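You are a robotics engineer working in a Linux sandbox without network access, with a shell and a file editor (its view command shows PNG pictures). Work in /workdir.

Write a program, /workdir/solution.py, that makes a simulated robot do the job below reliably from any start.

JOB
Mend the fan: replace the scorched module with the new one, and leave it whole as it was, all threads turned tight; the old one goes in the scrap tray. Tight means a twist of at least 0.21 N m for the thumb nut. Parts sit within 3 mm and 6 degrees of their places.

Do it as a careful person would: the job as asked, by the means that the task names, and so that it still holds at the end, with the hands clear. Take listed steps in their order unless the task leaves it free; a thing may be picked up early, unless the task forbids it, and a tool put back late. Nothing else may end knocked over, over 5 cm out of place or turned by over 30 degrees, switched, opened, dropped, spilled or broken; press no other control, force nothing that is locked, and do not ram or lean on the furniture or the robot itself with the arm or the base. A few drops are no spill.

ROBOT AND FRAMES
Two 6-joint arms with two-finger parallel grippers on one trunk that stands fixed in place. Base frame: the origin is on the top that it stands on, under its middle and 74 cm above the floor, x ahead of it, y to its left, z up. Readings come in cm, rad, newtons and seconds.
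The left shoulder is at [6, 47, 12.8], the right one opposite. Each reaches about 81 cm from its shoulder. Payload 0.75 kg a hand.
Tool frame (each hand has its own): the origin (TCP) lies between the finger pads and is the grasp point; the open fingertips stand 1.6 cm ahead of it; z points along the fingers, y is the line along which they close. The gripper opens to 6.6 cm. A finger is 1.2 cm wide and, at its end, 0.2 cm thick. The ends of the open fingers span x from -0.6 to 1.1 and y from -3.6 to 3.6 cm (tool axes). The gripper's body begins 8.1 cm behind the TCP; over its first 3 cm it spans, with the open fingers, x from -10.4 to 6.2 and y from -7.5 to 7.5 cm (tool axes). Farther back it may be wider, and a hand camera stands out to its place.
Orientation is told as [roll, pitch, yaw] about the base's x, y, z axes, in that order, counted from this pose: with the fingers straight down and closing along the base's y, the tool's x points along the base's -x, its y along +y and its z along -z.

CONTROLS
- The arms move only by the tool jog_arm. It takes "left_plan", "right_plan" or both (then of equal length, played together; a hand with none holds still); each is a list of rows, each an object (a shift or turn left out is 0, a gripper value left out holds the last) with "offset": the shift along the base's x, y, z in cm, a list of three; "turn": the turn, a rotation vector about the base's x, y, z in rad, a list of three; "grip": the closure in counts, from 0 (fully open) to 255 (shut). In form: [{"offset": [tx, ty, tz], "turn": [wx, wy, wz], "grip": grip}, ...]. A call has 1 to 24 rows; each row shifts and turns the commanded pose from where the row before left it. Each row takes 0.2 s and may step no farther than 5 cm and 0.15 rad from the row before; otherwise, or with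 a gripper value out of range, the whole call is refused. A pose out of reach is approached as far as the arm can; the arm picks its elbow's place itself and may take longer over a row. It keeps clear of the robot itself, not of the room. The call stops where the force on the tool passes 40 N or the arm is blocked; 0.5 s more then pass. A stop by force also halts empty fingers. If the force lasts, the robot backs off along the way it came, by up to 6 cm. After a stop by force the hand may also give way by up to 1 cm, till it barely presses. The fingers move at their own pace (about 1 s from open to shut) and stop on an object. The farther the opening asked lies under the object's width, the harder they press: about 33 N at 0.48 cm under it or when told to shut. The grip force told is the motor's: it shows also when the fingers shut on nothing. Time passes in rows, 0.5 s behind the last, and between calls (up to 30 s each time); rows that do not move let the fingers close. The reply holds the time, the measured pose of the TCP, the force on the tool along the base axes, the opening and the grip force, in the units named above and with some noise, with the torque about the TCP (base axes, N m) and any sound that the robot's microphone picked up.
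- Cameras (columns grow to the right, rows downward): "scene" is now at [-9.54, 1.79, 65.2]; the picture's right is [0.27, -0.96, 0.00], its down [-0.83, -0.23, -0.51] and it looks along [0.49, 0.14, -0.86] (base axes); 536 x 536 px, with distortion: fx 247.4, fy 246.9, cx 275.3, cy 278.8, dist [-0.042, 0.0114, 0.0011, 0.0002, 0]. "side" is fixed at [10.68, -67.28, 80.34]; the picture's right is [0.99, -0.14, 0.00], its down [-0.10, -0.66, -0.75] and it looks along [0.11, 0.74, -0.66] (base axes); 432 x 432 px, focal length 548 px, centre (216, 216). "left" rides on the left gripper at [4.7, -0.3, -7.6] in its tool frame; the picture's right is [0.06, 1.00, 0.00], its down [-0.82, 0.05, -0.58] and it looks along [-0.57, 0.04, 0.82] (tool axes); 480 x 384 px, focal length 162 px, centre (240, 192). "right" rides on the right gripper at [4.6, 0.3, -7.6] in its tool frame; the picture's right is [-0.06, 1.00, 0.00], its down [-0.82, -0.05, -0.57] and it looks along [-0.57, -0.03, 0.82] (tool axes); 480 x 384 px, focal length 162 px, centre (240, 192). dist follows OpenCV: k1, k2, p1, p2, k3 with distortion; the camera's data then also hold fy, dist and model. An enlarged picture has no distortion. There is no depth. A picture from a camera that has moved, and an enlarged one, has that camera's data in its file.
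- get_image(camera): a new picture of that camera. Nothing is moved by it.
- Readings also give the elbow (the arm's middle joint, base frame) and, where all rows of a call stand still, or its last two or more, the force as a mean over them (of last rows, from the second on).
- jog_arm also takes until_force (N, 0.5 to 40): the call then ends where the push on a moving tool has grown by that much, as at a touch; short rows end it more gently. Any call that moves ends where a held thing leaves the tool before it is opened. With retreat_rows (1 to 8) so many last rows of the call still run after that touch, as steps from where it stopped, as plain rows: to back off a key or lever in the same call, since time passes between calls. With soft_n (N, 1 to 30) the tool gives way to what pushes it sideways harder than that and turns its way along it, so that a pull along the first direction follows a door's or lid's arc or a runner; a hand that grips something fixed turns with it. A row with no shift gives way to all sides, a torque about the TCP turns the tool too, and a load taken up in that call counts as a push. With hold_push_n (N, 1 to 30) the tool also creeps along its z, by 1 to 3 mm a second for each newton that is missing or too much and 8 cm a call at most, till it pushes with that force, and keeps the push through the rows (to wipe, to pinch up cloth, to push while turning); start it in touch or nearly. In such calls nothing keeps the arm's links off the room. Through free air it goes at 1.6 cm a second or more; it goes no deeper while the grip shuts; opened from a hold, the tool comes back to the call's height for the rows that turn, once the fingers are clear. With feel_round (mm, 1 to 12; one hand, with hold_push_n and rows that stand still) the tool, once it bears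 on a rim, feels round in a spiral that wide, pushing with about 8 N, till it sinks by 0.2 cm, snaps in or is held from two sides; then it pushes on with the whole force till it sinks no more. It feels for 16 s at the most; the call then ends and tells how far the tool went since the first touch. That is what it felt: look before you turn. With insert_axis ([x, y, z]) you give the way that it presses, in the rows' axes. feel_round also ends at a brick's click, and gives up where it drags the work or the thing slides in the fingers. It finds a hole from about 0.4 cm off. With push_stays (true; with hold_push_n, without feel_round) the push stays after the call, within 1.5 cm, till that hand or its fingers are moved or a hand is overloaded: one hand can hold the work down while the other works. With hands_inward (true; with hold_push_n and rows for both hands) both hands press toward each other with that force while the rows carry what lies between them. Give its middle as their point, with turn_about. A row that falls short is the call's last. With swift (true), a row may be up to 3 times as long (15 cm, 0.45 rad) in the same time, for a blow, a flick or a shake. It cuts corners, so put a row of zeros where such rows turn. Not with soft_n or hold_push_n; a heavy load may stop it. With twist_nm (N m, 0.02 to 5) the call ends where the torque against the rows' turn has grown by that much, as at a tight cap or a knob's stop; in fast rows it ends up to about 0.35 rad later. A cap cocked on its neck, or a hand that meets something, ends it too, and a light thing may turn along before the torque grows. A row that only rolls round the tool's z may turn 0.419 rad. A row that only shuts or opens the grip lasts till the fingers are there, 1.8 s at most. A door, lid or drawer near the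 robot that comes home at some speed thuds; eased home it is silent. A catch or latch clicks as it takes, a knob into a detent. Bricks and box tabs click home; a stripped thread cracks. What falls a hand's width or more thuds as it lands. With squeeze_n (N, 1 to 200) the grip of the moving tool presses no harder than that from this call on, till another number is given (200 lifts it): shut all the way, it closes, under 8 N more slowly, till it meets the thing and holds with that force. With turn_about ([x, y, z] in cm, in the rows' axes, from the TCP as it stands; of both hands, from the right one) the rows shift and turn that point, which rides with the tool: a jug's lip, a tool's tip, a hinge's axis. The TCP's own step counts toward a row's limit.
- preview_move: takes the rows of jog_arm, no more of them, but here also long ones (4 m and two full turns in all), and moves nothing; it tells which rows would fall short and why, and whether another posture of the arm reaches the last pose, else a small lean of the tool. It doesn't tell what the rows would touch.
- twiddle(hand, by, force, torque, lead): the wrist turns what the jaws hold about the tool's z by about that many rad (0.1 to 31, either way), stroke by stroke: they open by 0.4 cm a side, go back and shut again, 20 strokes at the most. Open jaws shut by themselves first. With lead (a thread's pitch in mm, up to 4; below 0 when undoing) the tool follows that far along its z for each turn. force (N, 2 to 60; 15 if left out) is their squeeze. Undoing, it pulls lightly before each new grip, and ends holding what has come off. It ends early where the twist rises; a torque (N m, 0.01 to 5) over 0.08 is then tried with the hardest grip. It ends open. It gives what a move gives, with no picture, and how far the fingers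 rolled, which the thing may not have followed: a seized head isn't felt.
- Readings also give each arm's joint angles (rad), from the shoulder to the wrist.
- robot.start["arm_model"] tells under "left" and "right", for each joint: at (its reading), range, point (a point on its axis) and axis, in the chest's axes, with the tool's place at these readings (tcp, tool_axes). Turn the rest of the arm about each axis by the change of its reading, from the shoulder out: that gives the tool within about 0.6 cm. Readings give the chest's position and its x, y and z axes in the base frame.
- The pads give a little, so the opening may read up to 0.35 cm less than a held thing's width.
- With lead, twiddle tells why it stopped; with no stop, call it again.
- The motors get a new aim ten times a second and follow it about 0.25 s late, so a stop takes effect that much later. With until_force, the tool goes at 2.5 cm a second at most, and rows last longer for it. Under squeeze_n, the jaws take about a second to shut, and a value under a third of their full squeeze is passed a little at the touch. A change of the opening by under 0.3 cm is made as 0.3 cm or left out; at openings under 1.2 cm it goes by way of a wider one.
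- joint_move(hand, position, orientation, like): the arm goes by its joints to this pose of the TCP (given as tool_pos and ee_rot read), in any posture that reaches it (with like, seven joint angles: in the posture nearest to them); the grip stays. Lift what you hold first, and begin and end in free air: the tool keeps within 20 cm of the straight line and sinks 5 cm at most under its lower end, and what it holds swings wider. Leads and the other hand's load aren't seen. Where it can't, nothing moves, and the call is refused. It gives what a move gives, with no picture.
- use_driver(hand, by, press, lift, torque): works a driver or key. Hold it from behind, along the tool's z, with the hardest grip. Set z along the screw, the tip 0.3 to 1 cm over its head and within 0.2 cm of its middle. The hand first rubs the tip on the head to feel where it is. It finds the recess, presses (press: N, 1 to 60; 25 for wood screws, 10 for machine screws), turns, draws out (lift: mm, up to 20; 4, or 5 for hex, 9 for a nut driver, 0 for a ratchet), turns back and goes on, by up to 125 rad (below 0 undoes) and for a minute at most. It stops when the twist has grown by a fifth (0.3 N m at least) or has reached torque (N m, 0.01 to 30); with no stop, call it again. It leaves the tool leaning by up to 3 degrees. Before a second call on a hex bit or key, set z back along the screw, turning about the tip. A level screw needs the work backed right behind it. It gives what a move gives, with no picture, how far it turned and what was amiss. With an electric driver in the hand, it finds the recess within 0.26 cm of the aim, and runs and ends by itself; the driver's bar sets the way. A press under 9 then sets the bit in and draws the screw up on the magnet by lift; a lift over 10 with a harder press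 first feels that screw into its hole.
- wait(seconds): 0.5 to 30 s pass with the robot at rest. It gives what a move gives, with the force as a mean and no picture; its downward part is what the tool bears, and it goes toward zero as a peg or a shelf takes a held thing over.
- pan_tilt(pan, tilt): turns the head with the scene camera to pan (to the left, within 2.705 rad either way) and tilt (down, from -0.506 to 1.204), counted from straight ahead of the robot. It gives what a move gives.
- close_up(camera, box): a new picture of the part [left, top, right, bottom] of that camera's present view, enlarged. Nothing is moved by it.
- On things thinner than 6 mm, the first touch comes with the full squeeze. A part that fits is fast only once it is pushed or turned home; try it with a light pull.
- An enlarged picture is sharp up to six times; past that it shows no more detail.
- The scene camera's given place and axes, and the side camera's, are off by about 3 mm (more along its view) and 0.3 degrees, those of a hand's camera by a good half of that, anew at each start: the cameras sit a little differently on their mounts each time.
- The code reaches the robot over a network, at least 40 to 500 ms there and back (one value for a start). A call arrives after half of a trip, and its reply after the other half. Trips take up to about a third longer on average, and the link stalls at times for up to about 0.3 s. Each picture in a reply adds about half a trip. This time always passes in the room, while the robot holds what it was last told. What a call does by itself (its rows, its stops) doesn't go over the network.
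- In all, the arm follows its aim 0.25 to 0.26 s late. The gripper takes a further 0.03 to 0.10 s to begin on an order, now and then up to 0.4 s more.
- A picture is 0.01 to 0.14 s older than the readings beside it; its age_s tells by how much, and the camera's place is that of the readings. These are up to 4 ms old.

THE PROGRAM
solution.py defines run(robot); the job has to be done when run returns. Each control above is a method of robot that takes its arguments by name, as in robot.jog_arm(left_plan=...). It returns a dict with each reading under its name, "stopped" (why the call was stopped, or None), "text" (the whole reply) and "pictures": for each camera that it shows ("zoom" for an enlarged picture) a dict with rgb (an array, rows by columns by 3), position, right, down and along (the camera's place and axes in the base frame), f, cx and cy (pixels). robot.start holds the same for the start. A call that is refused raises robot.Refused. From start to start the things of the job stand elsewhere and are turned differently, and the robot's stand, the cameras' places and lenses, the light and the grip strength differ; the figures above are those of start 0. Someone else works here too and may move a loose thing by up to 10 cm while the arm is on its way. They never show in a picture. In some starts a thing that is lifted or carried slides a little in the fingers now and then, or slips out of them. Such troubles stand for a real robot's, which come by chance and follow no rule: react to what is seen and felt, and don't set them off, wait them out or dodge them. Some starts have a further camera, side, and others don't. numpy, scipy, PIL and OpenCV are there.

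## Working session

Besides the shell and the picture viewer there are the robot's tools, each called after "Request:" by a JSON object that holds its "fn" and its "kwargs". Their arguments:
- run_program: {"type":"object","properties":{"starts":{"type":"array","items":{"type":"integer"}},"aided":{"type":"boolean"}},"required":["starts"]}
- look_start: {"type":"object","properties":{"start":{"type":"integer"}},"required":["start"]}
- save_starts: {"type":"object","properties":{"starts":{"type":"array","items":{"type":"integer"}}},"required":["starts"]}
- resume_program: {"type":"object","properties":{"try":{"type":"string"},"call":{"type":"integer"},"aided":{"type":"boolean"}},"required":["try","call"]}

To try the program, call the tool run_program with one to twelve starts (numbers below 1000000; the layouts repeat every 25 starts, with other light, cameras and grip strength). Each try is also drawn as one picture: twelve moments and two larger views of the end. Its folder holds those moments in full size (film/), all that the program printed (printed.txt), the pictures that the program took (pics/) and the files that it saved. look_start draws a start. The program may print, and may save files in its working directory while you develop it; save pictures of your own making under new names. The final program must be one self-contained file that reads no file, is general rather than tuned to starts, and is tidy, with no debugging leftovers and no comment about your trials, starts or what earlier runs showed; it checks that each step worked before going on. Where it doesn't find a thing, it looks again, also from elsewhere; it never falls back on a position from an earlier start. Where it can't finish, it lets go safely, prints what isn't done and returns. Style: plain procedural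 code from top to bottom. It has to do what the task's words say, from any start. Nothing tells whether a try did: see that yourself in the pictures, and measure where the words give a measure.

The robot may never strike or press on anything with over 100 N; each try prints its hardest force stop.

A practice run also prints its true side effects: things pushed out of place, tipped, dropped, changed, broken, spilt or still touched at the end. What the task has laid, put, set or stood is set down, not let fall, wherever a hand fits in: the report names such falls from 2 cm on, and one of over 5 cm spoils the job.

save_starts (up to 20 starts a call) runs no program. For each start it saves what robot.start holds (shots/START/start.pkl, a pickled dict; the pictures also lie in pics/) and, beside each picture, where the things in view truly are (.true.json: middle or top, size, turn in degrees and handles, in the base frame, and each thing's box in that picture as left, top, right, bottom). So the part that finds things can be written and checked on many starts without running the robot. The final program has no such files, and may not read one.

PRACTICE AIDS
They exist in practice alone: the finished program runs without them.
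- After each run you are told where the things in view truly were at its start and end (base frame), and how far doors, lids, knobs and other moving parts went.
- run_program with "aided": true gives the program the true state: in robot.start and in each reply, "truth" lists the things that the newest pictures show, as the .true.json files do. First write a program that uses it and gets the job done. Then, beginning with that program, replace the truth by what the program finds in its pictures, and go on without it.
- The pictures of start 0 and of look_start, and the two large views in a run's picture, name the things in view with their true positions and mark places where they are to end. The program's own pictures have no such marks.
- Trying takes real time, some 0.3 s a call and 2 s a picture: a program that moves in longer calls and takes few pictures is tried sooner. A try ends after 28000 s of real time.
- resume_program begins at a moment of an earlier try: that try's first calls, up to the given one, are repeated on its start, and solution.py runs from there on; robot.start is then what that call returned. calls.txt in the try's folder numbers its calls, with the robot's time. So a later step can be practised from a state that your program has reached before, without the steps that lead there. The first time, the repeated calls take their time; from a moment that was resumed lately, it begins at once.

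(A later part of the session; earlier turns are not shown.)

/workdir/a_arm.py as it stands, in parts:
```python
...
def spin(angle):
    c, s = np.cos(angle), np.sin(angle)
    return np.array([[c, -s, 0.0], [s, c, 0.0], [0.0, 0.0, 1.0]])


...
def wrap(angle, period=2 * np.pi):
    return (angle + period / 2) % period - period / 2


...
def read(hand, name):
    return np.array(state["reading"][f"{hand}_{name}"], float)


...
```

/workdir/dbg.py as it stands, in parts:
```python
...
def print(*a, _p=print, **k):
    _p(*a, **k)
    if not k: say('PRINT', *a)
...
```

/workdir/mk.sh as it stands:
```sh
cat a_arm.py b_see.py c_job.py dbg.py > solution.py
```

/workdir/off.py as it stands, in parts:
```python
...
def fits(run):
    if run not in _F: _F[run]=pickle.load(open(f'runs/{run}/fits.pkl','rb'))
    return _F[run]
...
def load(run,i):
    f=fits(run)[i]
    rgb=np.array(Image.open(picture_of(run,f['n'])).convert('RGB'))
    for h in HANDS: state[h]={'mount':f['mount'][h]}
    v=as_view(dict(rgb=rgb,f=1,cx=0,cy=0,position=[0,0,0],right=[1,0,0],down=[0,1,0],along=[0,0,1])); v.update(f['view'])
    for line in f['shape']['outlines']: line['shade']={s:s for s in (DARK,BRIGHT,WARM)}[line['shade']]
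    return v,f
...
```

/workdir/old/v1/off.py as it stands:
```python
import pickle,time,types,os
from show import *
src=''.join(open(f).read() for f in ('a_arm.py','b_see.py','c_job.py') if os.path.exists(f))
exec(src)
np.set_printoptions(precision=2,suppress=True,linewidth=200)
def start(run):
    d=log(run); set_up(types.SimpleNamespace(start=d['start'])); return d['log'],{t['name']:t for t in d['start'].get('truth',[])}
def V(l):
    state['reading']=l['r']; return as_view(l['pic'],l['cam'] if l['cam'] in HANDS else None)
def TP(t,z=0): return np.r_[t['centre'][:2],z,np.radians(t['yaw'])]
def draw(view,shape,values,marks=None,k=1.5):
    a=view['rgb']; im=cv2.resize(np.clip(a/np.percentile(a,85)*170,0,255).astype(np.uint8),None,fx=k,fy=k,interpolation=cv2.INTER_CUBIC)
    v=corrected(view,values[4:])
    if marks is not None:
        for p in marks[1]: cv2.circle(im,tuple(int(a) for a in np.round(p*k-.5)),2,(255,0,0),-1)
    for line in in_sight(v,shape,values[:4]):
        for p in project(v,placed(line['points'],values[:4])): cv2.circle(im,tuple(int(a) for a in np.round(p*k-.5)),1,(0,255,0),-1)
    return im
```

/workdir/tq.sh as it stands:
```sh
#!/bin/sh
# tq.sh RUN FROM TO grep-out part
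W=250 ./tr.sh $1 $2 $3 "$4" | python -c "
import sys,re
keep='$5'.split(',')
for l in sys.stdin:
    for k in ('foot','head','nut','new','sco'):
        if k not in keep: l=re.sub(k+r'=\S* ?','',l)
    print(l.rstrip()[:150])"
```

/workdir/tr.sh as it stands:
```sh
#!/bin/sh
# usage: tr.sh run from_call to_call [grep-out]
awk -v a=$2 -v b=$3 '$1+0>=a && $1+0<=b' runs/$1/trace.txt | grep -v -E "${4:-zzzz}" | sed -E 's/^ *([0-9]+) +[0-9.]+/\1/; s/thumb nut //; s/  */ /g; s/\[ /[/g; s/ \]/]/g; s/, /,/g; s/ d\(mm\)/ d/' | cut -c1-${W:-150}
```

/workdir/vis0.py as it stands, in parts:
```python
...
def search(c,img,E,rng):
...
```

View /workdir/runs/056_start116/film.png

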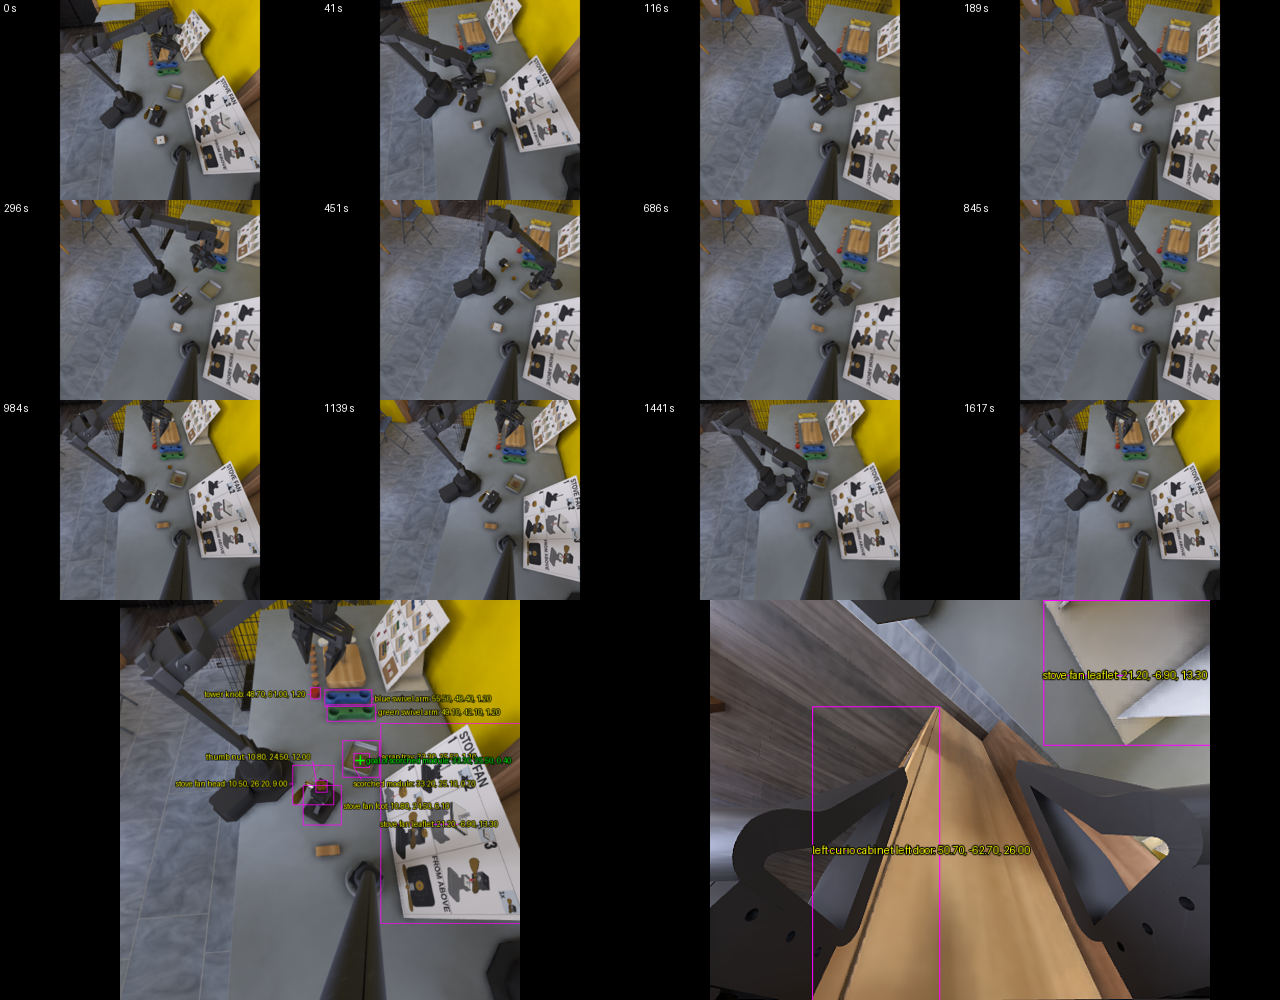

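View /workdir/runs/056_start121/film.png

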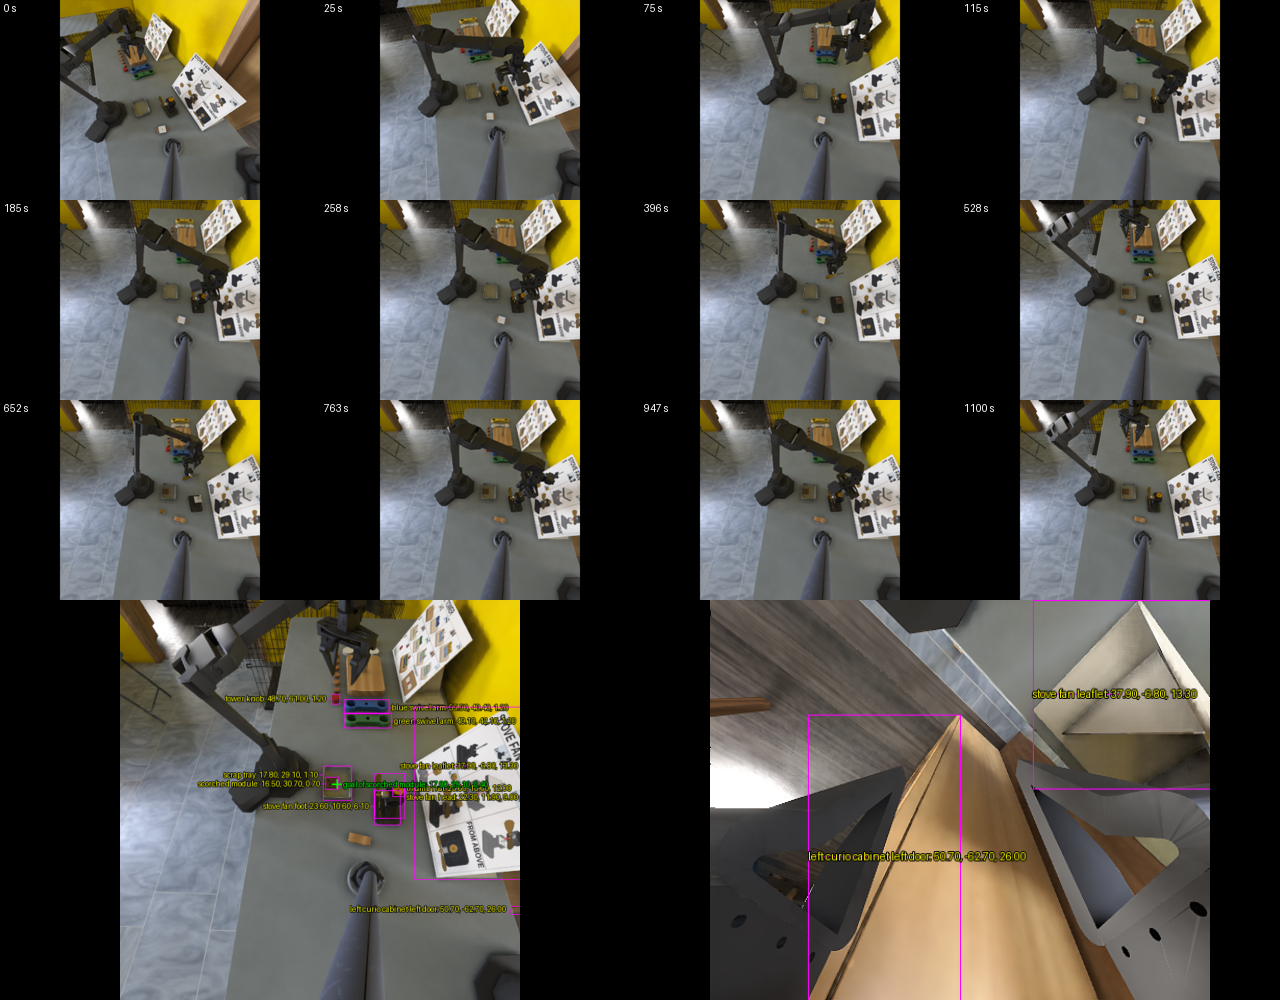

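```bash
cd /workdir && cp solution.py old/v27/solution_clean.py && sh mk.sh
```

```text
(no output)
```

Request:
{"fn": "run_program", "kwargs": {"starts": [116,117,121], "aided": true}}

```text
start 116: the program ran to its end; ended at 1451 s after 1132 calls; force stops 0; side effects: none; picture: runs/057_start116/film.png
truly, at the start (base frame, cm): stove fan foot middle [11.0, 24.0, 6.1], turned -165.0 degrees; new module middle [0.0, 13.7, 1.7], turned -135.0 degrees; stove fan head middle [10.5, 25.7, 9.0], turned -165.0 degrees; thumb nut middle [11.0, 24.0, 12.0], turned -165.0 degrees; scrap top [33.7, 25.9, 0.4], turned -161.0 degrees; scrap tray middle [33.7, 25.9, 1.1], turned -161.0 degrees; left curio cabinet left door middle [50.7, -62.7, 26.0], turned to 0.0 degrees (shut 0.0, open 100.0); green swivel arm middle [49.1, 42.1, 1.2], turned -45.0 degrees; blue swivel arm middle [55.5, 48.4, 1.2], turned -45.0 degrees; stove fan leaflet middle [21.2, -6.9, 13.3], turned -137.0 degrees; tower knob middle [48.7, 61.0, 1.2], turned -135.0 degrees
truly, at the end (base frame, cm): stove fan foot middle [11.4, 25.4, 6.1], turned -166.0 degrees; new module middle [11.4, 25.5, 6.5], turned 13.0 degrees; stove fan head middle [11.0, 27.1, 9.0], turned -167.0 degrees; thumb nut middle [11.4, 25.4, 12.0], turned 81.0 degrees; scorched module middle [33.2, 25.1, 0.7], turned -71.0 degrees; scrap top [33.2, 25.5, 0.4], turned -161.0 degrees; left curio cabinet left door middle [50.7, -62.7, 26.0], turned to 0.0 degrees (shut 0.0, open 100.0); scrap tray middle [33.2, 25.5, 1.1], turned -161.0 degrees; green swivel arm middle [49.1, 42.1, 1.2], turned -45.0 degrees; blue swivel arm middle [55.5, 48.4, 1.2], turned -45.0 degrees; tower knob middle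 [48.7, 61.0, 1.2], turned -135.0 degrees; stove fan leaflet middle [21.2, -6.9, 13.3], turned -137.0 degrees
truly, parts that move: left curio cabinet left door turns from 0 (shut) to 100 (open) degrees: 0 at the start, 0 to 0 on the way, 0 at the end
Trouble: the fan head does not lie where it was put
Trouble: stopped in row 7 (left hand): the held thing left the tool; the commanded pose is now the measured one
Trouble: the fan head does not sit on the stud
Trouble: the hand does not come into line with the fan
Trouble: stopped in row 7 (left hand): the held thing left the tool; the commanded pose is now the measured one
The thumb nut is tightened with 0.30 N m

start 117: the program ran to its end; ended at 1129 s after 789 calls; force stops 0; side effects: none; picture: runs/057_start117/film.png
truly, at the start (base frame, cm): stove fan foot middle [23.1, 8.9, 6.1], turned -136.0 degrees; new module middle [6.0, 12.2, 1.7], turned -157.0 degrees; stove fan head middle [21.8, 10.2, 9.0], turned -136.0 degrees; thumb nut middle [23.1, 8.9, 12.0], turned -136.0 degrees; scrap top [25.3, 36.8, 0.4], turned -111.0 degrees; left curio cabinet left door middle [50.7, -62.7, 26.0], turned to 0.0 degrees (shut 0.0, open 100.0); scrap tray middle [25.3, 36.8, 1.1], turned -111.0 degrees; model car middle [55.5, -52.7, 9.0], turned 120.0 degrees; stove fan leaflet middle [29.9, -10.6, 13.3], turned -133.0 degrees; green swivel arm middle [49.1, 42.1, 1.2], turned -45.0 degrees
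truly, at the end (base frame, cm): stove fan foot middle [22.4, 10.0, 6.1], turned -138.0 degrees; new module middle [22.4, 10.1, 6.5], turned 133.0 degrees; stove fan head middle [21.2, 11.3, 9.0], turned -137.0 degrees; thumb nut middle [22.4, 10.0, 12.0], turned 22.0 degrees; scorched module middle [25.6, 37.0, 0.7], turned -21.0 degrees; scrap top [25.3, 36.7, 0.4], turned -111.0 degrees; left curio cabinet left door middle [50.7, -62.7, 26.0], turned to 0.0 degrees (shut 0.0, open 100.0); scrap tray middle [25.3, 36.7, 1.1], turned -111.0 degrees; green swivel arm middle [49.1, 42.1, 1.2], turned -45.0 degrees; model car middle [55.5, -52.7, 9.0], turned 120.0 degrees; stove fan leaflet middle [29.9, -10.6, 13.3], turned -133.0 degrees; blue swivel arm middle [55.5, 48.4, 1.2], turned -45.0 degrees; tower knob middle [48.7, 61.0, 1.2], turned -135.0 degrees
truly, parts that move: left curio cabinet left door turns from 0 (shut) to 100 (open) degrees: 0 at the start, 0 to 0 on the way, 0 at the end
The thumb nut is tightened with 0.30 N m

start 121: the program ran to its end; ended at 1034 s after 732 calls; force stops 0; side effects: none; picture: runs/057_start121/film.png
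truly, at the start (base frame, cm): stove fan foot middle [24.6, 9.7, 6.1], turned -132.0 degrees; new module middle [8.1, 9.4, 1.7], turned -148.0 degrees; stove fan head middle [23.3, 10.9, 9.0], turned -132.0 degrees; thumb nut middle [24.6, 9.7, 12.0], turned -132.0 degrees; scorched module middle [24.6, 9.7, 6.5], turned -132.0 degrees; scrap top [18.2, 29.5, 0.4], turned 44.0 degrees; left curio cabinet left door middle [50.7, -62.7, 26.0], turned to 0.0 degrees (shut 0.0, open 100.0); green swivel arm middle [49.1, 42.1, 1.2], turned -45.0 degrees; scrap tray middle [18.2, 29.5, 1.1], turned 44.0 degrees; blue swivel arm middle [55.5, 48.4, 1.2], turned -45.0 degrees; tower knob middle [48.7, 61.0, 1.2], turned -135.0 degrees; dog biscuit middle [53.7, 65.1, 0.8], turned -135.0 degrees; stove fan leaflet middle [37.9, -6.8, 13.3], turned -135.0 degrees
truly, at the end (base frame, cm): stove fan foot middle [24.1, 9.6, 6.1], turned -136.0 degrees; new module middle [24.1, 9.7, 6.5], turned 134.0 degrees; stove fan head middle [22.9, 10.9, 9.0], turned -136.0 degrees; thumb nut middle [24.1, 9.6, 12.0], turned 36.0 degrees; scorched module middle [18.5, 29.4, 0.7], turned -47.0 degrees; scrap top [18.3, 29.4, 0.4], turned 44.0 degrees; left curio cabinet left door middle [50.7, -62.7, 26.0], turned to 0.0 degrees (shut 0.0, open 100.0); scrap tray middle [18.3, 29.4, 1.1], turned 44.0 degrees; green swivel arm middle [49.1, 42.1, 1.2], turned -45.0 degrees; blue swivel arm middle [55.5, 48.4, 1.2], turned -45.0 degrees; tower knob middle [48.7, 61.0, 1.2], turned -135.0 degrees; stove fan leaflet middle [37.9, -6.8, 13.3], turned -135.0 degrees
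truly, parts that move: left curio cabinet left door turns from 0 (shut) to 100 (open) degrees: 0 at the start, 0 to 0 on the way, 0 at the end
The thumb nut is tightened with 0.31 N m
```

```bash
cd /workdir && grep -n PRINT runs/057_start116/trace.txt | cut -c1-120; for n in $(grep PRINT runs/057_start116/trace.txt | grep -v 'held thing' | grep Trouble | awk '{print $1}'); do echo "--- $n"; ./tq.sh 057_start116 $((n-40)) $((n+25)) 'zzzz' head,foot | cut -c1-170 | tail -32; done
```

```text
98: 298  393.0  PRINT Trouble: the fan head does not lie where it was put
137: 425  544.3  PRINT Trouble: stopped in row 7 (left hand): the held thing left the tool; the commanded pose is now th
199: 675  809.6  PRINT Trouble: the fan head does not sit on the stud
252: 761  917.4  PRINT Trouble: the hand does not come into line with the fan
274: 817  989.0  PRINT Trouble: stopped in row 7 (left hand): the held thing left the tool; the commanded pose is now th
396:1115 1426.5   PRINT The thumb nut is tightened with 0.30 N m
--- 298
260 fit#35 3 at [10.09 24.65 0.15] d [0.45 0.3 0.45] dyaw 0.1 tilt [0.34 -0.07] sc 0.78 sh 0.80
267 < grasp fan head w 5.34 tcp [10.1 24.73 11.06] F [-0.6 1.1 0.9] Tz 0.03 foot=[11.3,25.1,6.1]/-162.0
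280 < lift side [-0.23 0.37] tcp [10.07 24.69 17.16] F [0.4 -2.5 -8.5] Tz -0.01
280 < take foot=[11.3,25.1,6.1]/-162.0 head=[10.8,26.8,15.1]/-161.0
280 > set_down
286 fit#36 2 at [-0.21 0.1 -4.9] d [-2.05 1.01 -8.23] dyaw 0.1 tilt [0. 0.54] sc 0.95 sh 0.88
290 < lower left 0.02 side [-1.49 -0.1] tcp [28.86 54.51 5.92] F [0.5 -0.2 2.7] Tz -0.04
293 < lower left 3.53 side [0.11 -0.7] tcp [29.02 54.45 5.43] F [-6.4 -3.5 1.2] Tz -0.13
297 < lift side [0.11 0.8] tcp [29.02 54.6 8.58] F [-0.1 -1. -5.7] Tz -0.01
298 fit#37 2 at [29.02 54.48 0.02] d [0.43 1.88 -4.72] dyaw -0.4 tilt [0.01 0.] sc 1.00 sh 1.00
298 < lies_at False
298 PRINT Trouble: the fan head does not lie where it was put
298 > recover
312 < lift side [-0.3 0.4] tcp [28.99 54.64 18.66] F [0.9 -0.2 -6.2] Tz -0.01
315 > locate fan head
320 search scene [29.02 54.45] 13.0
320 guess fan head [28.84 54.5 0. 0.31] foot=[11.3,25.1,6.1]/-162.0 head=[29.3,52.9,2.2]/15.0
--- 675
635 fit#71 2 at [10. 24.53 0.52] d [-0.57 1.11 1.62] dyaw -0.0 tilt [0. -0.] sc 0.95 sh 0.83
648 < lower left 0.05 side [0.06 -0.38] tcp [10.05 24.35 17.02] F [2. -8. 0.3] Tz -0.05
657 < lower left -0.04 side [0.36 -0.58] tcp [10.08 24.33 13.93] F [1.4 0. 1.6] Tz 0.06
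670 < lower left 0.33 side [0.46 -0.58] tcp [10.09 24.33 11.9] F [-1.3 3.8 5.3] Tz -0.04
674 < lift side [1.1 -0.6] tcp [10.13 24.24 14.37] F [-0.8 5.4 -3.8] Tz 0.01
675 fit#72 2 at [9.96 24.51 6.84] d [-0.32 -0.2 -4.78] dyaw -1.2 tilt [0. -0.01] sc 0.91 sh 0.88
675 < lies_at False
675 PRINT Trouble: the fan head does not sit on the stud
675 > recover
681 < lift side [-0.2 0.] tcp [10.11 24.24 18.52] F [0.4 -0.3 -5.7] Tz 0.02
684 > locate fan head
686 fit#73 2 at [9.93 24.51 6.87] d [-0.69 -0.18 -4.52] dyaw -1.3 tilt [0.12 -0.2] sc 0.80 sh 0.80
686 < locate foot=[11.2,25.1,6.1]/-162.0 head=[10.7,26.7,9.0]/-164.0
686 < recover foot=[11.2,25.1,6.1]/-162.0 head=[10.7,26.7,9.0]/-164.0
686 > take thumb nut
691 fit#74 1 at [28.18 38.33 0.02] d [-1.52 -4.37 -0.5] dyaw -0.0 tilt [-0.03 0.03] sc 1.00 sh 1.00
694 fit#75 1 at [28.29 38.65 0.07] d [1.09 3.24 0.56] dyaw 0.0 tilt [-0. 0.03] sc 1.00 sh 1.00
--- 761
732 fit#89 3 at [9.94 24.51 0.2] d [-7.46 22.29 0.01] dyaw -0.6 tilt [0.03 -0.1] sc 0.70 sh 0.55
732 fit#90 3 at [10.35 23.04 -0.35] d [-3.28 7.63 2.59] dyaw 1.1 tilt [0.05 -0.14] sc 0.27 sh 0.29
732 fit#91 3 at [10.75 22.7 1.36] d [0.68 4.24 3.7] dyaw -1.5 tilt [-0.01 0.06] sc 0.59 sh 0.46
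737 fit#92 1 at [-0.1 0. -2.22] d [0. 0.04 0.13] dyaw 0.0 tilt [0.01 -0.79] sc 1.00 sh 0.95
738 fit#93 3 at [9.92 24.62 0.21] d [-0.14 1.08 0.1] dyaw 1.0 tilt [0.07 -0.17] sc 0.61 sh 0.60
738 fit#94 3 at [9.84 24.37 -0.29] d [-0.96 -1.38 3.11] dyaw 0.5 tilt [0.03 -0.09] sc 0.56 sh 0.43
738 fit#95 3 at [10.12 24.7 1.29] d [1.83 1.89 2.94] dyaw 1.2 tilt [0.01 -0.01] sc 0.69 sh 0.68
745 fit#96 1 at [-0.11 -0. -2.2] d [-0.1 -0.04 0.15] dyaw 0.0 tilt [0.02 -0.99] sc 1.00 sh 0.95
746 fit#97 3 at [9.97 24.6 0.12] d [0.49 -0.2 -0.86] dyaw -0.2 tilt [0.06 -0.13] sc 0.63 sh 0.49
746 fit#98 3 at [10.07 23.7 -0.54] d [1.52 -9.16 0.53] dyaw -0.7 tilt [0.02 -0.08] sc 0.68 sh 0.48
746 fit#99 3 at [10.16 24.69 0.95] d [2.35 0.75 -0.58] dyaw 0.3 tilt [0.04 -0.07] sc 0.72 sh 0.61
748 fit#100 1 at [-0.11 -0. -2.2] d [0.04 -0.01 0.01] dyaw 0.0 tilt [0.02 -1.22] sc 1.00 sh 0.95
749 fit#101 3 at [9.91 24.59 0.17] d [-0.11 -0.23 -0.34] dyaw 0.2 tilt [0.04 -0.09] sc 0.56 sh 0.48
749 fit#102 3 at [9.91 24.58 0.12] d [-0.15 -0.39 7.16] dyaw 0.0 tilt [0.05 -0.11] sc 0.56 sh 0.51
749 fit#103 3 at [10.12 24.68 1.16] d [1.99 0.68 1.56] dyaw 0.4 tilt [0.02 -0.03] sc 0.69 sh 0.59
754 search scene [9.92 24.62] 13.0
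754 guess fan [11.12 24.62 0. 3.36] foot=[11.2,25.1,6.1]/-162.0 head=[10.7,26.7,9.0]/-164.0
758 fit#104 3 at [10.01 24.57 0.48] d [-11.13 -0.5 4.83] dyaw 7.5 tilt [0.03 -0.2] sc 0.62 sh 0.56
758 fit#105 3 at [8.58 24.02 -0.55] d [-25.42 -5.99 2.45] dyaw 6.8 tilt [-0.88 2.73] sc 0.62 sh 0.49
758 fit#106 3 at [10.2 24.59 1.22] d [-9.22 -0.22 4.23] dyaw 6.8 tilt [0.07 -0.22] sc 0.66 sh 0.56
760 fit#107 1 at [-0.11 -0. -2.18] d [-0.07 0. 0.21] dyaw 0.0 tilt [0.02 -1.43] sc 1.00 sh 0.95
761 fit#108 3 at [9.95 24.6 0.21] d [-0.57 0.36 -2.76] dyaw -0.5 tilt [0.06 -0.18] sc 0.63 sh 0.53
761 fit#109 3 at [9.94 24.6 0.15] d [-0.74 0.3 4.7] dyaw -0.3 tilt [0.06 -0.16] sc 0.61 sh 0.54
761 fit#110 3 at [10.13 24.68 1.23] d [1.17 1.13 -0.51] dyaw -0.5 tilt [0.01 -0.02] sc 0.74 sh 0.58
761 PRINT Trouble: the hand does not come into line with the fan
761 > recover
763 < lift side [0.6 0.7] tcp [10.08 24.48 18.45] F [0.2 -1.7 -7.1] Tz -0.04
768 < free_spot [28.99 39.28 0. -0.32]
768 > set_down
773 fit#111 1 at [-0.15 -0.01 -2.56] d [-0.39 -0.02 -3.82] dyaw -0.0 tilt [0.02 -2.49] sc 1.00 sh 0.95
778 < lower left 0.04 side [0.39 0.54] tcp [29.18 39.29 3.6] F [1. 0.1 3.8] Tz 0.05
783 < lower left 3.29 side [3.89 -0.46] tcp [29.53 39.19 2.85] F [4.9 -2. -1.4] Tz 0.01
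```

```bash
cd /workdir && cat off.py | head -40; python off.py 057_start116 89 93 101 104 2>&1 | tail; python - <<'EOF'
import glob,re,numpy as np,collections
D=collections.defaultdict(list)
for f in glob.glob('/workdir/runs/0[3-5]*/trace.txt'):
    L=open(f).read().split('\n'); part=None; ctx=None
    for i,l in enumerate(L):
        m=re.search(r'< grasp (.*?) w ',l)
        if m: part=m[1]
        m=re.search(r'> (set_down|put_on_stud|screw_down)',l)
        if m: ctx=m[1]
        if '< lies_at' in l and 'fit#' in L[i-1] and 'fit#' not in L[i-2]:
            m=re.search(r'd\(mm\) \[(.*?)\].* sh (\S+)',L[i-1])
            if m and float(m[2])>.7: D[part,ctx].append(float(m[1].split()[2]))
for k,v in D.items(): print(k,len(v),np.round(np.percentile(v,[0,1,5,50,95,99,100]),1))
EOF
```

```text
import pickle,time,types,os,glob
from show import *
exec(''.join(open(f).read() for f in ('a_arm.py','b_see.py','c_job.py')))
np.set_printoptions(precision=2,suppress=True,linewidth=200)
_F={}
def fits(run):
    if run not in _F: _F[run]=pickle.load(open(f'runs/{run}/fits.pkl','rb'))
    return _F[run]
def picture_of(run,n):
    calls=[l.split() for l in open(f'runs/{run}/calls.txt')]
    calls=[c for c in calls if c and c[0].isdigit()]
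    n+=len(calls)-int(open(f'runs/{run}/trace.txt').read().strip().split('\n')[-1].split()[0])
    k=[int(c[0]) for c in calls if len(c)>3 and c[3] in('close_up','get_image')]
    files=sorted((p for p in glob.glob(f'runs/{run}/pics/*.png') if not os.path.basename(p).startswith('000_')),key=lambda p:int(os.path.basename(p).split('_')[0]))
    return files[-1-sum(c>n for c in k)]
def load(run,i):
    f=fits(run)[i]
    rgb=np.array(Image.open(picture_of(run,f['n'])).convert('RGB'))
    for h in HANDS: state[h]={'mount':f['mount'][h]}
    v=as_view(dict(rgb=rgb,f=1,cx=0,cy=0,position=[0,0,0],right=[1,0,0],down=[0,1,0],along=[0,0,1])); v.update(f['view'])
    for line in f['shape']['outlines']: line['shade']={s:s for s in (DARK,BRIGHT,WARM)}[line['shade']]
    return v,f
def refit(v,f,shape=None): return fit(v,shape or f['shape'],f['prior'],f['doubt'],*f['args'])
def draw(view,shape,values,k=1):
    a=view['rgb']; im=cv2.resize((np.clip(a/np.percentile(a,92),0,1)**.75*235).astype(np.uint8),None,fx=k,fy=k,interpolation=cv2.INTER_CUBIC)
    v=tilted(view,values[4:])
    for line in in_sight(v,shape,values):
        if line['exact']:
            for p in edges_near(v,line,values,.1)[1]: cv2.circle(im,tuple(int(a) for a in np.round(p*k-.5)),2,(255,0,0),-1)
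        for p in project(v,placed(line['points'],values)): cv2.circle(im,tuple(int(a) for a in np.round(p*k-.5)),1,(0,255,0),-1)
    return im
def show(items,n=4,again=False,scale=1):
    ims=[];lab=[]
    for run,i in items:
        v,f=load(run,i); x,sc,sh=refit(v,f) if again else (f['values'],f['score'],f['share'])
        ims.append(draw(v,f['shape'],x)); lab.append(f'{run} #{i} sc {sc:.2f} sh {sh:.2f}')
    sheet(ims,n,labels=lab,scale=scale)
if __name__=='__main__':
    import sys
    items=[]
  File "/workdir/off.py", line 35, in show
    v,f=load(run,i); x,sc,sh=refit(v,f) if again else (f['values'],f['score'],f['share'])
        ~~~~^^^^^^^
  File "/workdir/off.py", line 17, in load
    f=fits(run)[i]
      ~~~~^^^^^
  File "/workdir/off.py", line 7, in fits
    if run not in _F: _F[run]=pickle.load(open(f'runs/{run}/fits.pkl','rb'))
                                          ~~~~^^^^^^^^^^^^^^^^^^^^^^^^^^^^^
FileNotFoundError: [Errno 2] No such file or directory: 'runs/057_startstart116/fits.pkl'
('thumb nut', 'set_down') 166 [-1.9 -1.8 -1.4 -0.4  0.7  1.3  2.7]
('fan head', 'set_down') 113 [-5.  -4.7 -3.7 -0.4  1.3  4.7  5.4]
('scorched module', 'set_down') 38 [-2.  -1.8 -1.   0.7  1.1  1.2  1.3]
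('new module', 'put_on_stud') 37 [-0.4 -0.3  0.4  1.6  3.   3.3  3.4]
('fan head', 'put_on_stud') 38 [-4.8 -4.7 -2.1 -0.3  0.8  1.   1.1]
('thumb nut', 'put_on_stud') 39 [-1.8 -1.7 -1.6 -1.2 -0.3 -0.2 -0.1]
('new module', 'set_down') 3 [0.2 0.2 0.2 1.  1.  1.  1. ]
```

View /workdir/v/m.png

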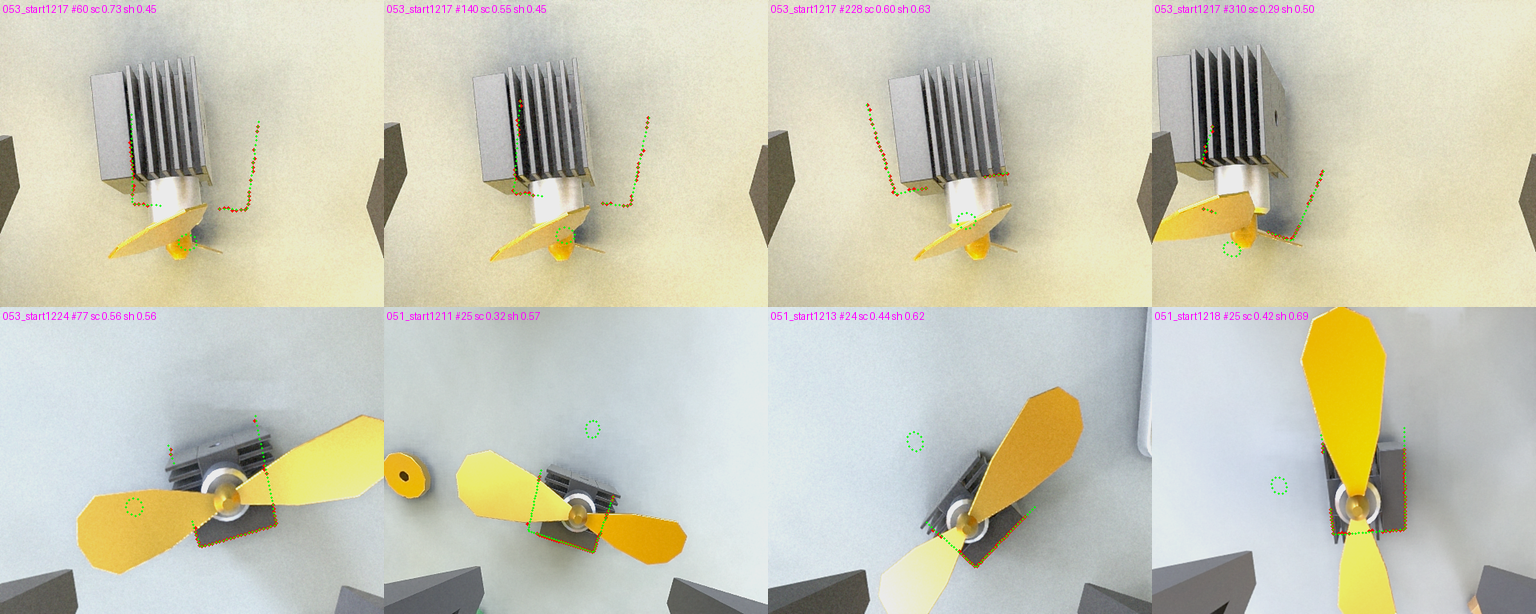

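```bash
cd /workdir && ./tq.sh 057_start116 700 732 'zzzz' head,foot | cut -c1-170; python off.py 057_116 83 86 89 93 101 104 108 2>&1 | tail -3
```

```text
701 fit#76 1 at [28.36 38.73 0.09] d [0.69 0.77 0.2] dyaw -0.0 tilt [0.02 0.05] sc 1.00 sh 1.00
705 < grasp w 2.96 tcp [28.37 38.63 2.4] F [-2.4 0.1 -0.1] Tz -0.02 foot=[11.2,25.1,6.1]/-162.0
708 < lift side [1.3 0.82] tcp [28.49 38.81 3.84] F [4.1 -1.2 -4.8] Tz -0.05
708 < take foot=[11.2,25.1,6.1]/-162.0 head=[10.7,26.7,9.0]/-164.0
708 > put_on_stud
713 fit#77 1 at [-0.05 0.01 -2.29] d [-0.54 0.1 -1.29] dyaw 0.0 tilt [0. -0.11] sc 1.00 sh 1.00
714 fit#78 3 at [9.95 24.59 0.21] d [-0.49 0.66 -3.11] dyaw 0.0 tilt [0.07 -0.19] sc 0.57 sh 0.52
714 fit#79 3 at [9.95 24.59 0.2] d [-0.49 0.65 4.82] dyaw 0.0 tilt [0.07 -0.19] sc 0.57 sh 0.52
714 fit#80 3 at [10.09 24.67 1.09] d [0.93 1.45 -2.31] dyaw 0.5 tilt [0.02 -0.04] sc 0.69 sh 0.49
719 search scene [10. 24.53] 13.0
719 guess fan [11.2 24.65 0. 3.36] foot=[11.2,25.1,6.1]/-162.0 head=[10.7,26.7,9.0]/-164.0
723 fit#81 3 at [10.04 24.61 0.55] d [-11.56 -0.41 5.52] dyaw 7.3 tilt [0.21 -0.16] sc 0.65 sh 0.59
723 fit#82 3 at [8.45 24.08 -1.13] d [-27.48 -5.75 -3.33] dyaw 7.3 tilt [-0.68 2.6] sc 0.51 sh 0.60
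723 fit#83 3 at [9.2 24.25 1.27] d [-19.93 -3.97 4.75] dyaw 7.1 tilt [-0.88 2.6] sc 0.70 sh 0.64
726 fit#84 1 at [-0.09 0.01 -2.26] d [-0.32 -0.04 0.3] dyaw 0.0 tilt [0.01 -0.35] sc 1.00 sh 1.00
727 fit#85 3 at [10.68 22.28 0.19] d [6.41 -23.3 -3.57] dyaw -0.5 tilt [0. -0.01] sc 0.70 sh 0.48
727 fit#86 3 at [9.97 24.54 0.2] d [-0.68 -0.71 4.52] dyaw -0.4 tilt [0.06 -0.17] sc 0.54 sh 0.44
727 fit#87 3 at [10.69 22.31 0.22] d [6.51 -22.95 -11.27] dyaw 0.1 tilt [-0. -0.] sc 0.69 sh 0.52
731 fit#88 1 at [-0.1 -0. -2.23] d [-0.14 -0.1 0.26] dyaw 0.0 tilt [0.01 -0.56] sc 1.00 sh 0.95
732 fit#89 3 at [9.94 24.51 0.2] d [-7.46 22.29 0.01] dyaw -0.6 tilt [0.03 -0.1] sc 0.70 sh 0.55
732 fit#90 3 at [10.35 23.04 -0.35] d [-3.28 7.63 2.59] dyaw 1.1 tilt [0.05 -0.14] sc 0.27 sh 0.29
732 fit#91 3 at [10.75 22.7 1.36] d [0.68 4.24 3.7] dyaw -1.5 tilt [-0.01 0.06] sc 0.59 sh 0.46
```

View /workdir/v/m.png

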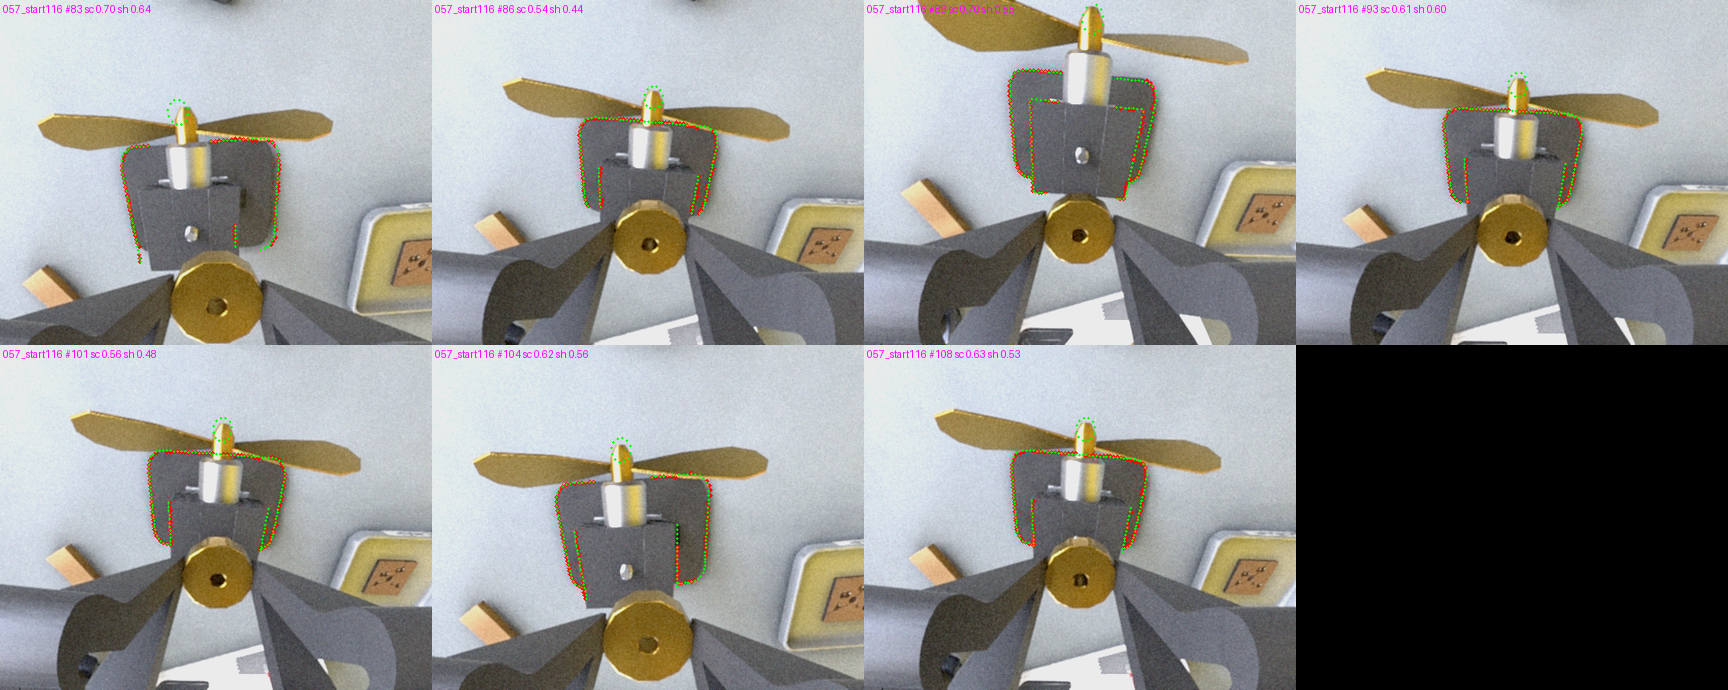

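```bash
cd /workdir && cat > t18.py <<'EOF'
from off import *
import collections,re
R=collections.defaultdict(list)
for d in sorted(glob.glob('runs/0[3-5]*/fits.pkl')):
    try: F=pickle.load(open(d,'rb'))
    except Exception as e: continue
    seen=set()
    for f in F:
        h=f['view'].get('held')
        if h and len(f['shape']['outlines'])>=1 and f['shape']['outlines'][0]['points'][:,0].max()>6 and f['shape']['outlines'][0]['points'][0,2]<1 and f['n'] not in seen:
            seen.add(f['n'])
            e=spin(-f['prior'][3])@(f['view']['eye']-f['prior'][:3])
            a=np.arctan2(-e[1],-e[0]); k=int(np.round(a/(np.pi/2)))%4
            if abs(wrap(a-k*np.pi/2))<.15: R[h['name'],len(f['shape']['outlines']),k].append((f['score'],f['share'],d[5:-9]))
for k in sorted(R):
    a=np.array([r[:2] for r in R[k]]); print(k,len(a),len({r[2] for r in R[k]}),'score',np.percentile(a[:,0],[0,10,50]),'share',np.percentile(a[:,1],[0,10,50]))
EOF
python t18.py
```

```text
('fan head', 2, 1) 79 36 score [0.95 1.   1.  ] share [0.79 0.89 1.  ]
('fan head', 2, 3) 6 1 score [1. 1. 1.] share [0.91 0.92 0.94]
('new module', 1, 0) 69 28 score [1. 1. 1.] share [0.79 0.87 0.97]
('new module', 1, 2) 21 9 score [1. 1. 1.] share [0.84 0.88 0.97]
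('thumb nut', 3, 0) 24 10 score [0.63 0.96 0.97] share [0.28 0.62 0.71]
('thumb nut', 3, 1) 75 31 score [0.56 0.67 0.84] share [0.48 0.57 0.81]
('thumb nut', 3, 2) 11 6 score [0.97 0.97 1.  ] share [0.77 0.8  0.91]
('thumb nut', 3, 3) 9 9 score [0.78 0.78 0.89] share [0.86 0.86 0.91]
```

```bash
cd /workdir && cat > t19.py <<'EOF'
from off import *
import collections,re
R=collections.defaultdict(list)
for d in sorted(glob.glob('runs/0[2-5]*/fits.pkl')):
    try: F=pickle.load(open(d,'rb'))
    except Exception as e: continue
    last=None;cnt=set()
    for f in F:
      try:
        h=f['view'].get('held')
        if h and h['name']=='thumb nut' and len(f['shape']['outlines'])==3:
            e=spin(-f['prior'][3])@(f['view']['eye']-f['prior'][:3])
            a=np.arctan2(-e[1],-e[0]); k=int(np.round(a/(np.pi/2)))%4
            if f['n'] not in cnt: last=(k,f) if abs(wrap(a-k*np.pi/2))<.15 else None
            cnt.add(f['n'])
        elif last and not h and len(f['shape']['outlines'])==1 and f['prior'][2]>10:
            k,g=last; R[k].append([*(10*spin(-g['values'][3])@(f['values']-f['prior'])[:3]),len(cnt),g['score'],g['share']]); last=None
        elif not h and f['prior'][2]>-1: last=None;cnt=set()
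      except Exception: pass
for k in sorted(R):
    a=np.array(R[k]); print(k,len(a),'mean',a[:,:3].mean(0),'sd',a[:,:3].std(0),'max',np.abs(a[:,:2]).max(0),'views',collections.Counter(a[:,3].astype(int).tolist()),'low',np.percentile(a[:,4:],[0,10],axis=0).T.ravel())
EOF
python t19.py
```

```text
0 12 mean [-0.84  0.15 -0.88] sd [2.   0.78 0.94] max [6.85 2.2 ] views Counter({2: 6, 3: 2, 1: 2, 4: 1, 5: 1}) low [0.95 0.96 0.6  0.65]
1 45 mean [-0.09 -0.37 -1.06] sd [0.98 2.37 0.61] max [ 4.16 14.05] views Counter({2: 40, 3: 3, 4: 1, 5: 1}) low [0.71 0.8  0.58 0.68]
2 6 mean [ 0.48 -0.28 -1.27] sd [0.6  0.44 0.09] max [0.94 0.91] views Counter({2: 5, 3: 1}) low [0.98 0.98 0.84 0.85]
3 1 mean [ 4.05  6.68 -0.85] sd [0. 0. 0.] max [4.05 6.68] views Counter({1: 1}) low [0.78 0.78 0.93 0.93]
```

```bash
cd /workdir && ./tq.sh 057_start116 575 676 'zzzz' head,foot | cut -c1-170; ./tq.sh 057_start116 1 110 'zzzz' head,foot | cut -c1-170 | head -24; python - <<'EOF'
import glob,re,numpy as np,collections
D=collections.defaultdict(list)
for f in glob.glob('/workdir/runs/0[2-5]*/trace.txt'):
    L=open(f).read().split('\n'); part=None; ctx=None; left=None
    for i,l in enumerate(L):
        m=re.search(r'< grasp (.*?) w ',l)
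        if m: part=m[1]
        m=re.search(r'> (set_down|put_on_stud|screw_down)',l)
        if m: ctx=m[1]
        m=re.search(r'< lower left (\S+)',l)
        if m: left=float(m[1])
        if '< lies_at' in l and ctx=='put_on_stud': D[part].append(left)
for k,v in D.items(): print(k,len(v),sorted(v)[:8],sorted(v)[-6:],np.median(v))
EOF
```

```text
575 < lift side [0.2 1.] tcp [10.14 24.57 10.5] F [0.5 -1.4 -6.8] Tz 0.06
576 fit#62 1 at [10.09 24.52 6.41] d [0.44 0.63 -0.42] dyaw -1.1 tilt [-0. 0.02] sc 0.99 sh 0.90
576 < lies_at True
576 < put_on_stud foot=[11.2,25.0,6.1]/-162.0 head=[29.3,52.9,2.2]/15.0
576 > take fan head
582 fit#63 2 at [29.06 54.3 -0.05] d [-0.2 0.7 -1.29] dyaw 0.0 tilt [0.04 0.03] sc 0.98 sh 0.88
585 fit#64 2 at [28.98 54.56 0.06] d [-0.81 2.56 1.06] dyaw 0.0 tilt [0.17 0.05] sc 1.00 sh 1.00
592 fit#65 2 at [28.91 54.7 0.01] d [-0.66 1.34 -0.45] dyaw 0.0 tilt [0.01 0.09] sc 0.94 sh 1.00
599 < grasp fan head w 5.34 tcp [29.08 54.88 4.24] F [4.2 1.3 0.2] Tz -0.04 foot=[11.2,25.0,6.1]/-162.0
602 < lift side [0.2 -0.25] tcp [28.93 54.67 5.5] F [1.3 0.2 -10.2] Tz -0.04
602 < take foot=[11.2,25.0,6.1]/-162.0 head=[29.3,52.8,3.5]/15.0
602 > put_on_stud
608 fit#66 2 at [-0.48 -0.19 -4.56] d [-4.78 -1.88 -4.03] dyaw 0.3 tilt [-0. -0.21] sc 0.85 sh 0.94
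609 fit#67 2 at [9.92 24.45 -0.03] d [-1.26 -0.07 -2.77] dyaw 0.7 tilt [0. -0.] sc 0.95 sh 0.87
616 fit#68 2 at [-0.15 -0.01 -5.05] d [3.32 1.77 -4.9] dyaw -0.2 tilt [-0. 1.12] sc 0.99 sh 1.00
617 fit#69 2 at [10.05 24.41 0.36] d [1.32 -0.39 3.84] dyaw -1.2 tilt [-0. -0.] sc 0.98 sh 0.82
629 < lower left 0.46 side [0.66 -0.59] tcp [10.18 24.22 17.27] F [0.2 -1.3 5.1] Tz -0.03
632 < lift side [-0.24 -0.49] tcp [10.09 24.23 18.33] F [1.7 -6.3 0.3] Tz -0.02
634 fit#70 2 at [-0.15 0. -5.06] d [0.02 0.12 -0.07] dyaw 0.1 tilt [-0. 1.26] sc 0.99 sh 1.00
635 fit#71 2 at [10. 24.53 0.52] d [-0.57 1.11 1.62] dyaw -0.0 tilt [0. -0.] sc 0.95 sh 0.83
648 < lower left 0.05 side [0.06 -0.38] tcp [10.05 24.35 17.02] F [2. -8. 0.3] Tz -0.05
657 < lower left -0.04 side [0.36 -0.58] tcp [10.08 24.33 13.93] F [1.4 0. 1.6] Tz 0.06
670 < lower left 0.33 side [0.46 -0.58] tcp [10.09 24.33 11.9] F [-1.3 3.8 5.3] Tz -0.04
674 < lift side [1.1 -0.6] tcp [10.13 24.24 14.37] F [-0.8 5.4 -3.8] Tz 0.01
675 fit#72 2 at [9.96 24.51 6.84] d [-0.32 -0.2 -4.78] dyaw -1.2 tilt [0. -0.01] sc 0.91 sh 0.88
675 < lies_at False
675 PRINT Trouble: the fan head does not sit on the stud
675 > recover
3 search scene [18. 17.] 30.0
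3 guess fan [10.85 23.48 0. 3.31]
6 search scene [18. 17.] 30.0
6 guess new module [0. 13.28 0. 2.35]
9 search scene [18. 17.] 30.0
9 guess scrap tray [33.3 25.4 0. 0.36]
9 > calibrate fan
14 fit#0 2 at [0.02 0.11 -0.16] d [0.2 1.07 -1.63] dyaw 0.2 tilt [0. 0.] sc 0.93 sh 1.00
18 fit#1 4 at [9.68 22.69 0.21] d [-11.67 -7.81 2.08] dyaw 7.7 tilt [-0.25 -2.76] sc 0.97 sh 0.70
18 fit#2 4 at [9.82 22.73 0.03] d [-10.28 -7.44 8.27] dyaw 7.9 tilt [-0.03 -3.19] sc 0.97 sh 0.61
18 fit#3 4 at [9.67 22.69 0.23] d [-11.79 -7.81 -5.74] dyaw 7.7 tilt [-0.26 -2.72] sc 0.97 sh 0.71
27 fit#4 4 at [9.52 23.65 0.12] d [-1.61 9.58 -0.87] dyaw -0.2 tilt [2.25 -2.61] sc 0.97 sh 0.72
27 fit#5 4 at [9.49 23.64 0.1] d [-1.93 9.47 6.95] dyaw -0.2 tilt [2.2 -2.45] sc 0.97 sh 0.72
27 fit#6 4 at [9.52 23.65 0.14] d [-1.65 9.58 -8.7] dyaw -0.2 tilt [2.24 -2.55] sc 0.97 sh 0.71
34 fit#7 4 at [9.51 23.6 0.15] d [-0.13 -0.51 0.33] dyaw -0.1 tilt [2.24 -2.54] sc 0.97 sh 0.68
34 fit#8 4 at [9.6 23.12 0.13] d [0.79 -5.3 8.14] dyaw -0.3 tilt [0.85 -2.71] sc 0.97 sh 0.62
34 fit#9 4 at [9.52 23.61 0.15] d [-0.01 -0.45 -7.7] dyaw -0.0 tilt [2.28 -2.63] sc 0.97 sh 0.68
38 fit#10 4 at [9.68 23.55 0.09] d [1.68 -0.53 -0.68] dyaw 0.3 tilt [0.24 -0.67] sc 1.00 sh 0.83
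47 fit#11 4 at [9.7 23.53 0.1] d [0.25 -0.16 0.14] dyaw 0.1 tilt [0.08 -0.43] sc 0.85 sh 0.67
47 fit#12 4 at [9.7 23.53 0.09] d [0.26 -0.21 8.02] dyaw 0.2 tilt [0.08 -0.43] sc 0.86 sh 0.67
47 fit#13 4 at [9.68 23.54 0.1] d [0.06 -0.13 -7.82] dyaw 0.2 tilt [0.13 -0.33] sc 0.85 sh 0.66
55 fit#14 4 at [9.69 23.54 0.04] d [-0.12 0.06 -0.54] dyaw -0.0 tilt [-0.17 -0.17] sc 0.97 sh 0.87
55 < calibrate wrist [-3.4 1.6 0.33] mount [-0.15 -0.86 -1.89] [0.12 0.31 -0.]
60 < free_spot [28.33 38.76 0. -0.35]
new module 58 [0.76, 0.77, 0.82, 0.83, 0.84, 0.84, 0.85, 0.87] [1.09, 1.09, 1.12, 1.13, 1.14, 1.18] 0.98
fan head 58 [0.33, 0.43, 0.46, 0.52, 0.65, 0.67, 0.67, 0.72] [0.9, 0.91, 0.92, 0.99, 1.13, 1.14] 0.83
thumb nut 62 [0.36, 0.37, 0.41, 0.45, 0.46, 0.52, 0.53, 0.54] [0.74, 0.76, 0.77, 0.78, 0.78, 0.8] 0.65
```

```bash
cd /workdir && python off.py 057_116 66 67 68 69 71 72 2>&1 | tail -3
```

```text
(no output)
```

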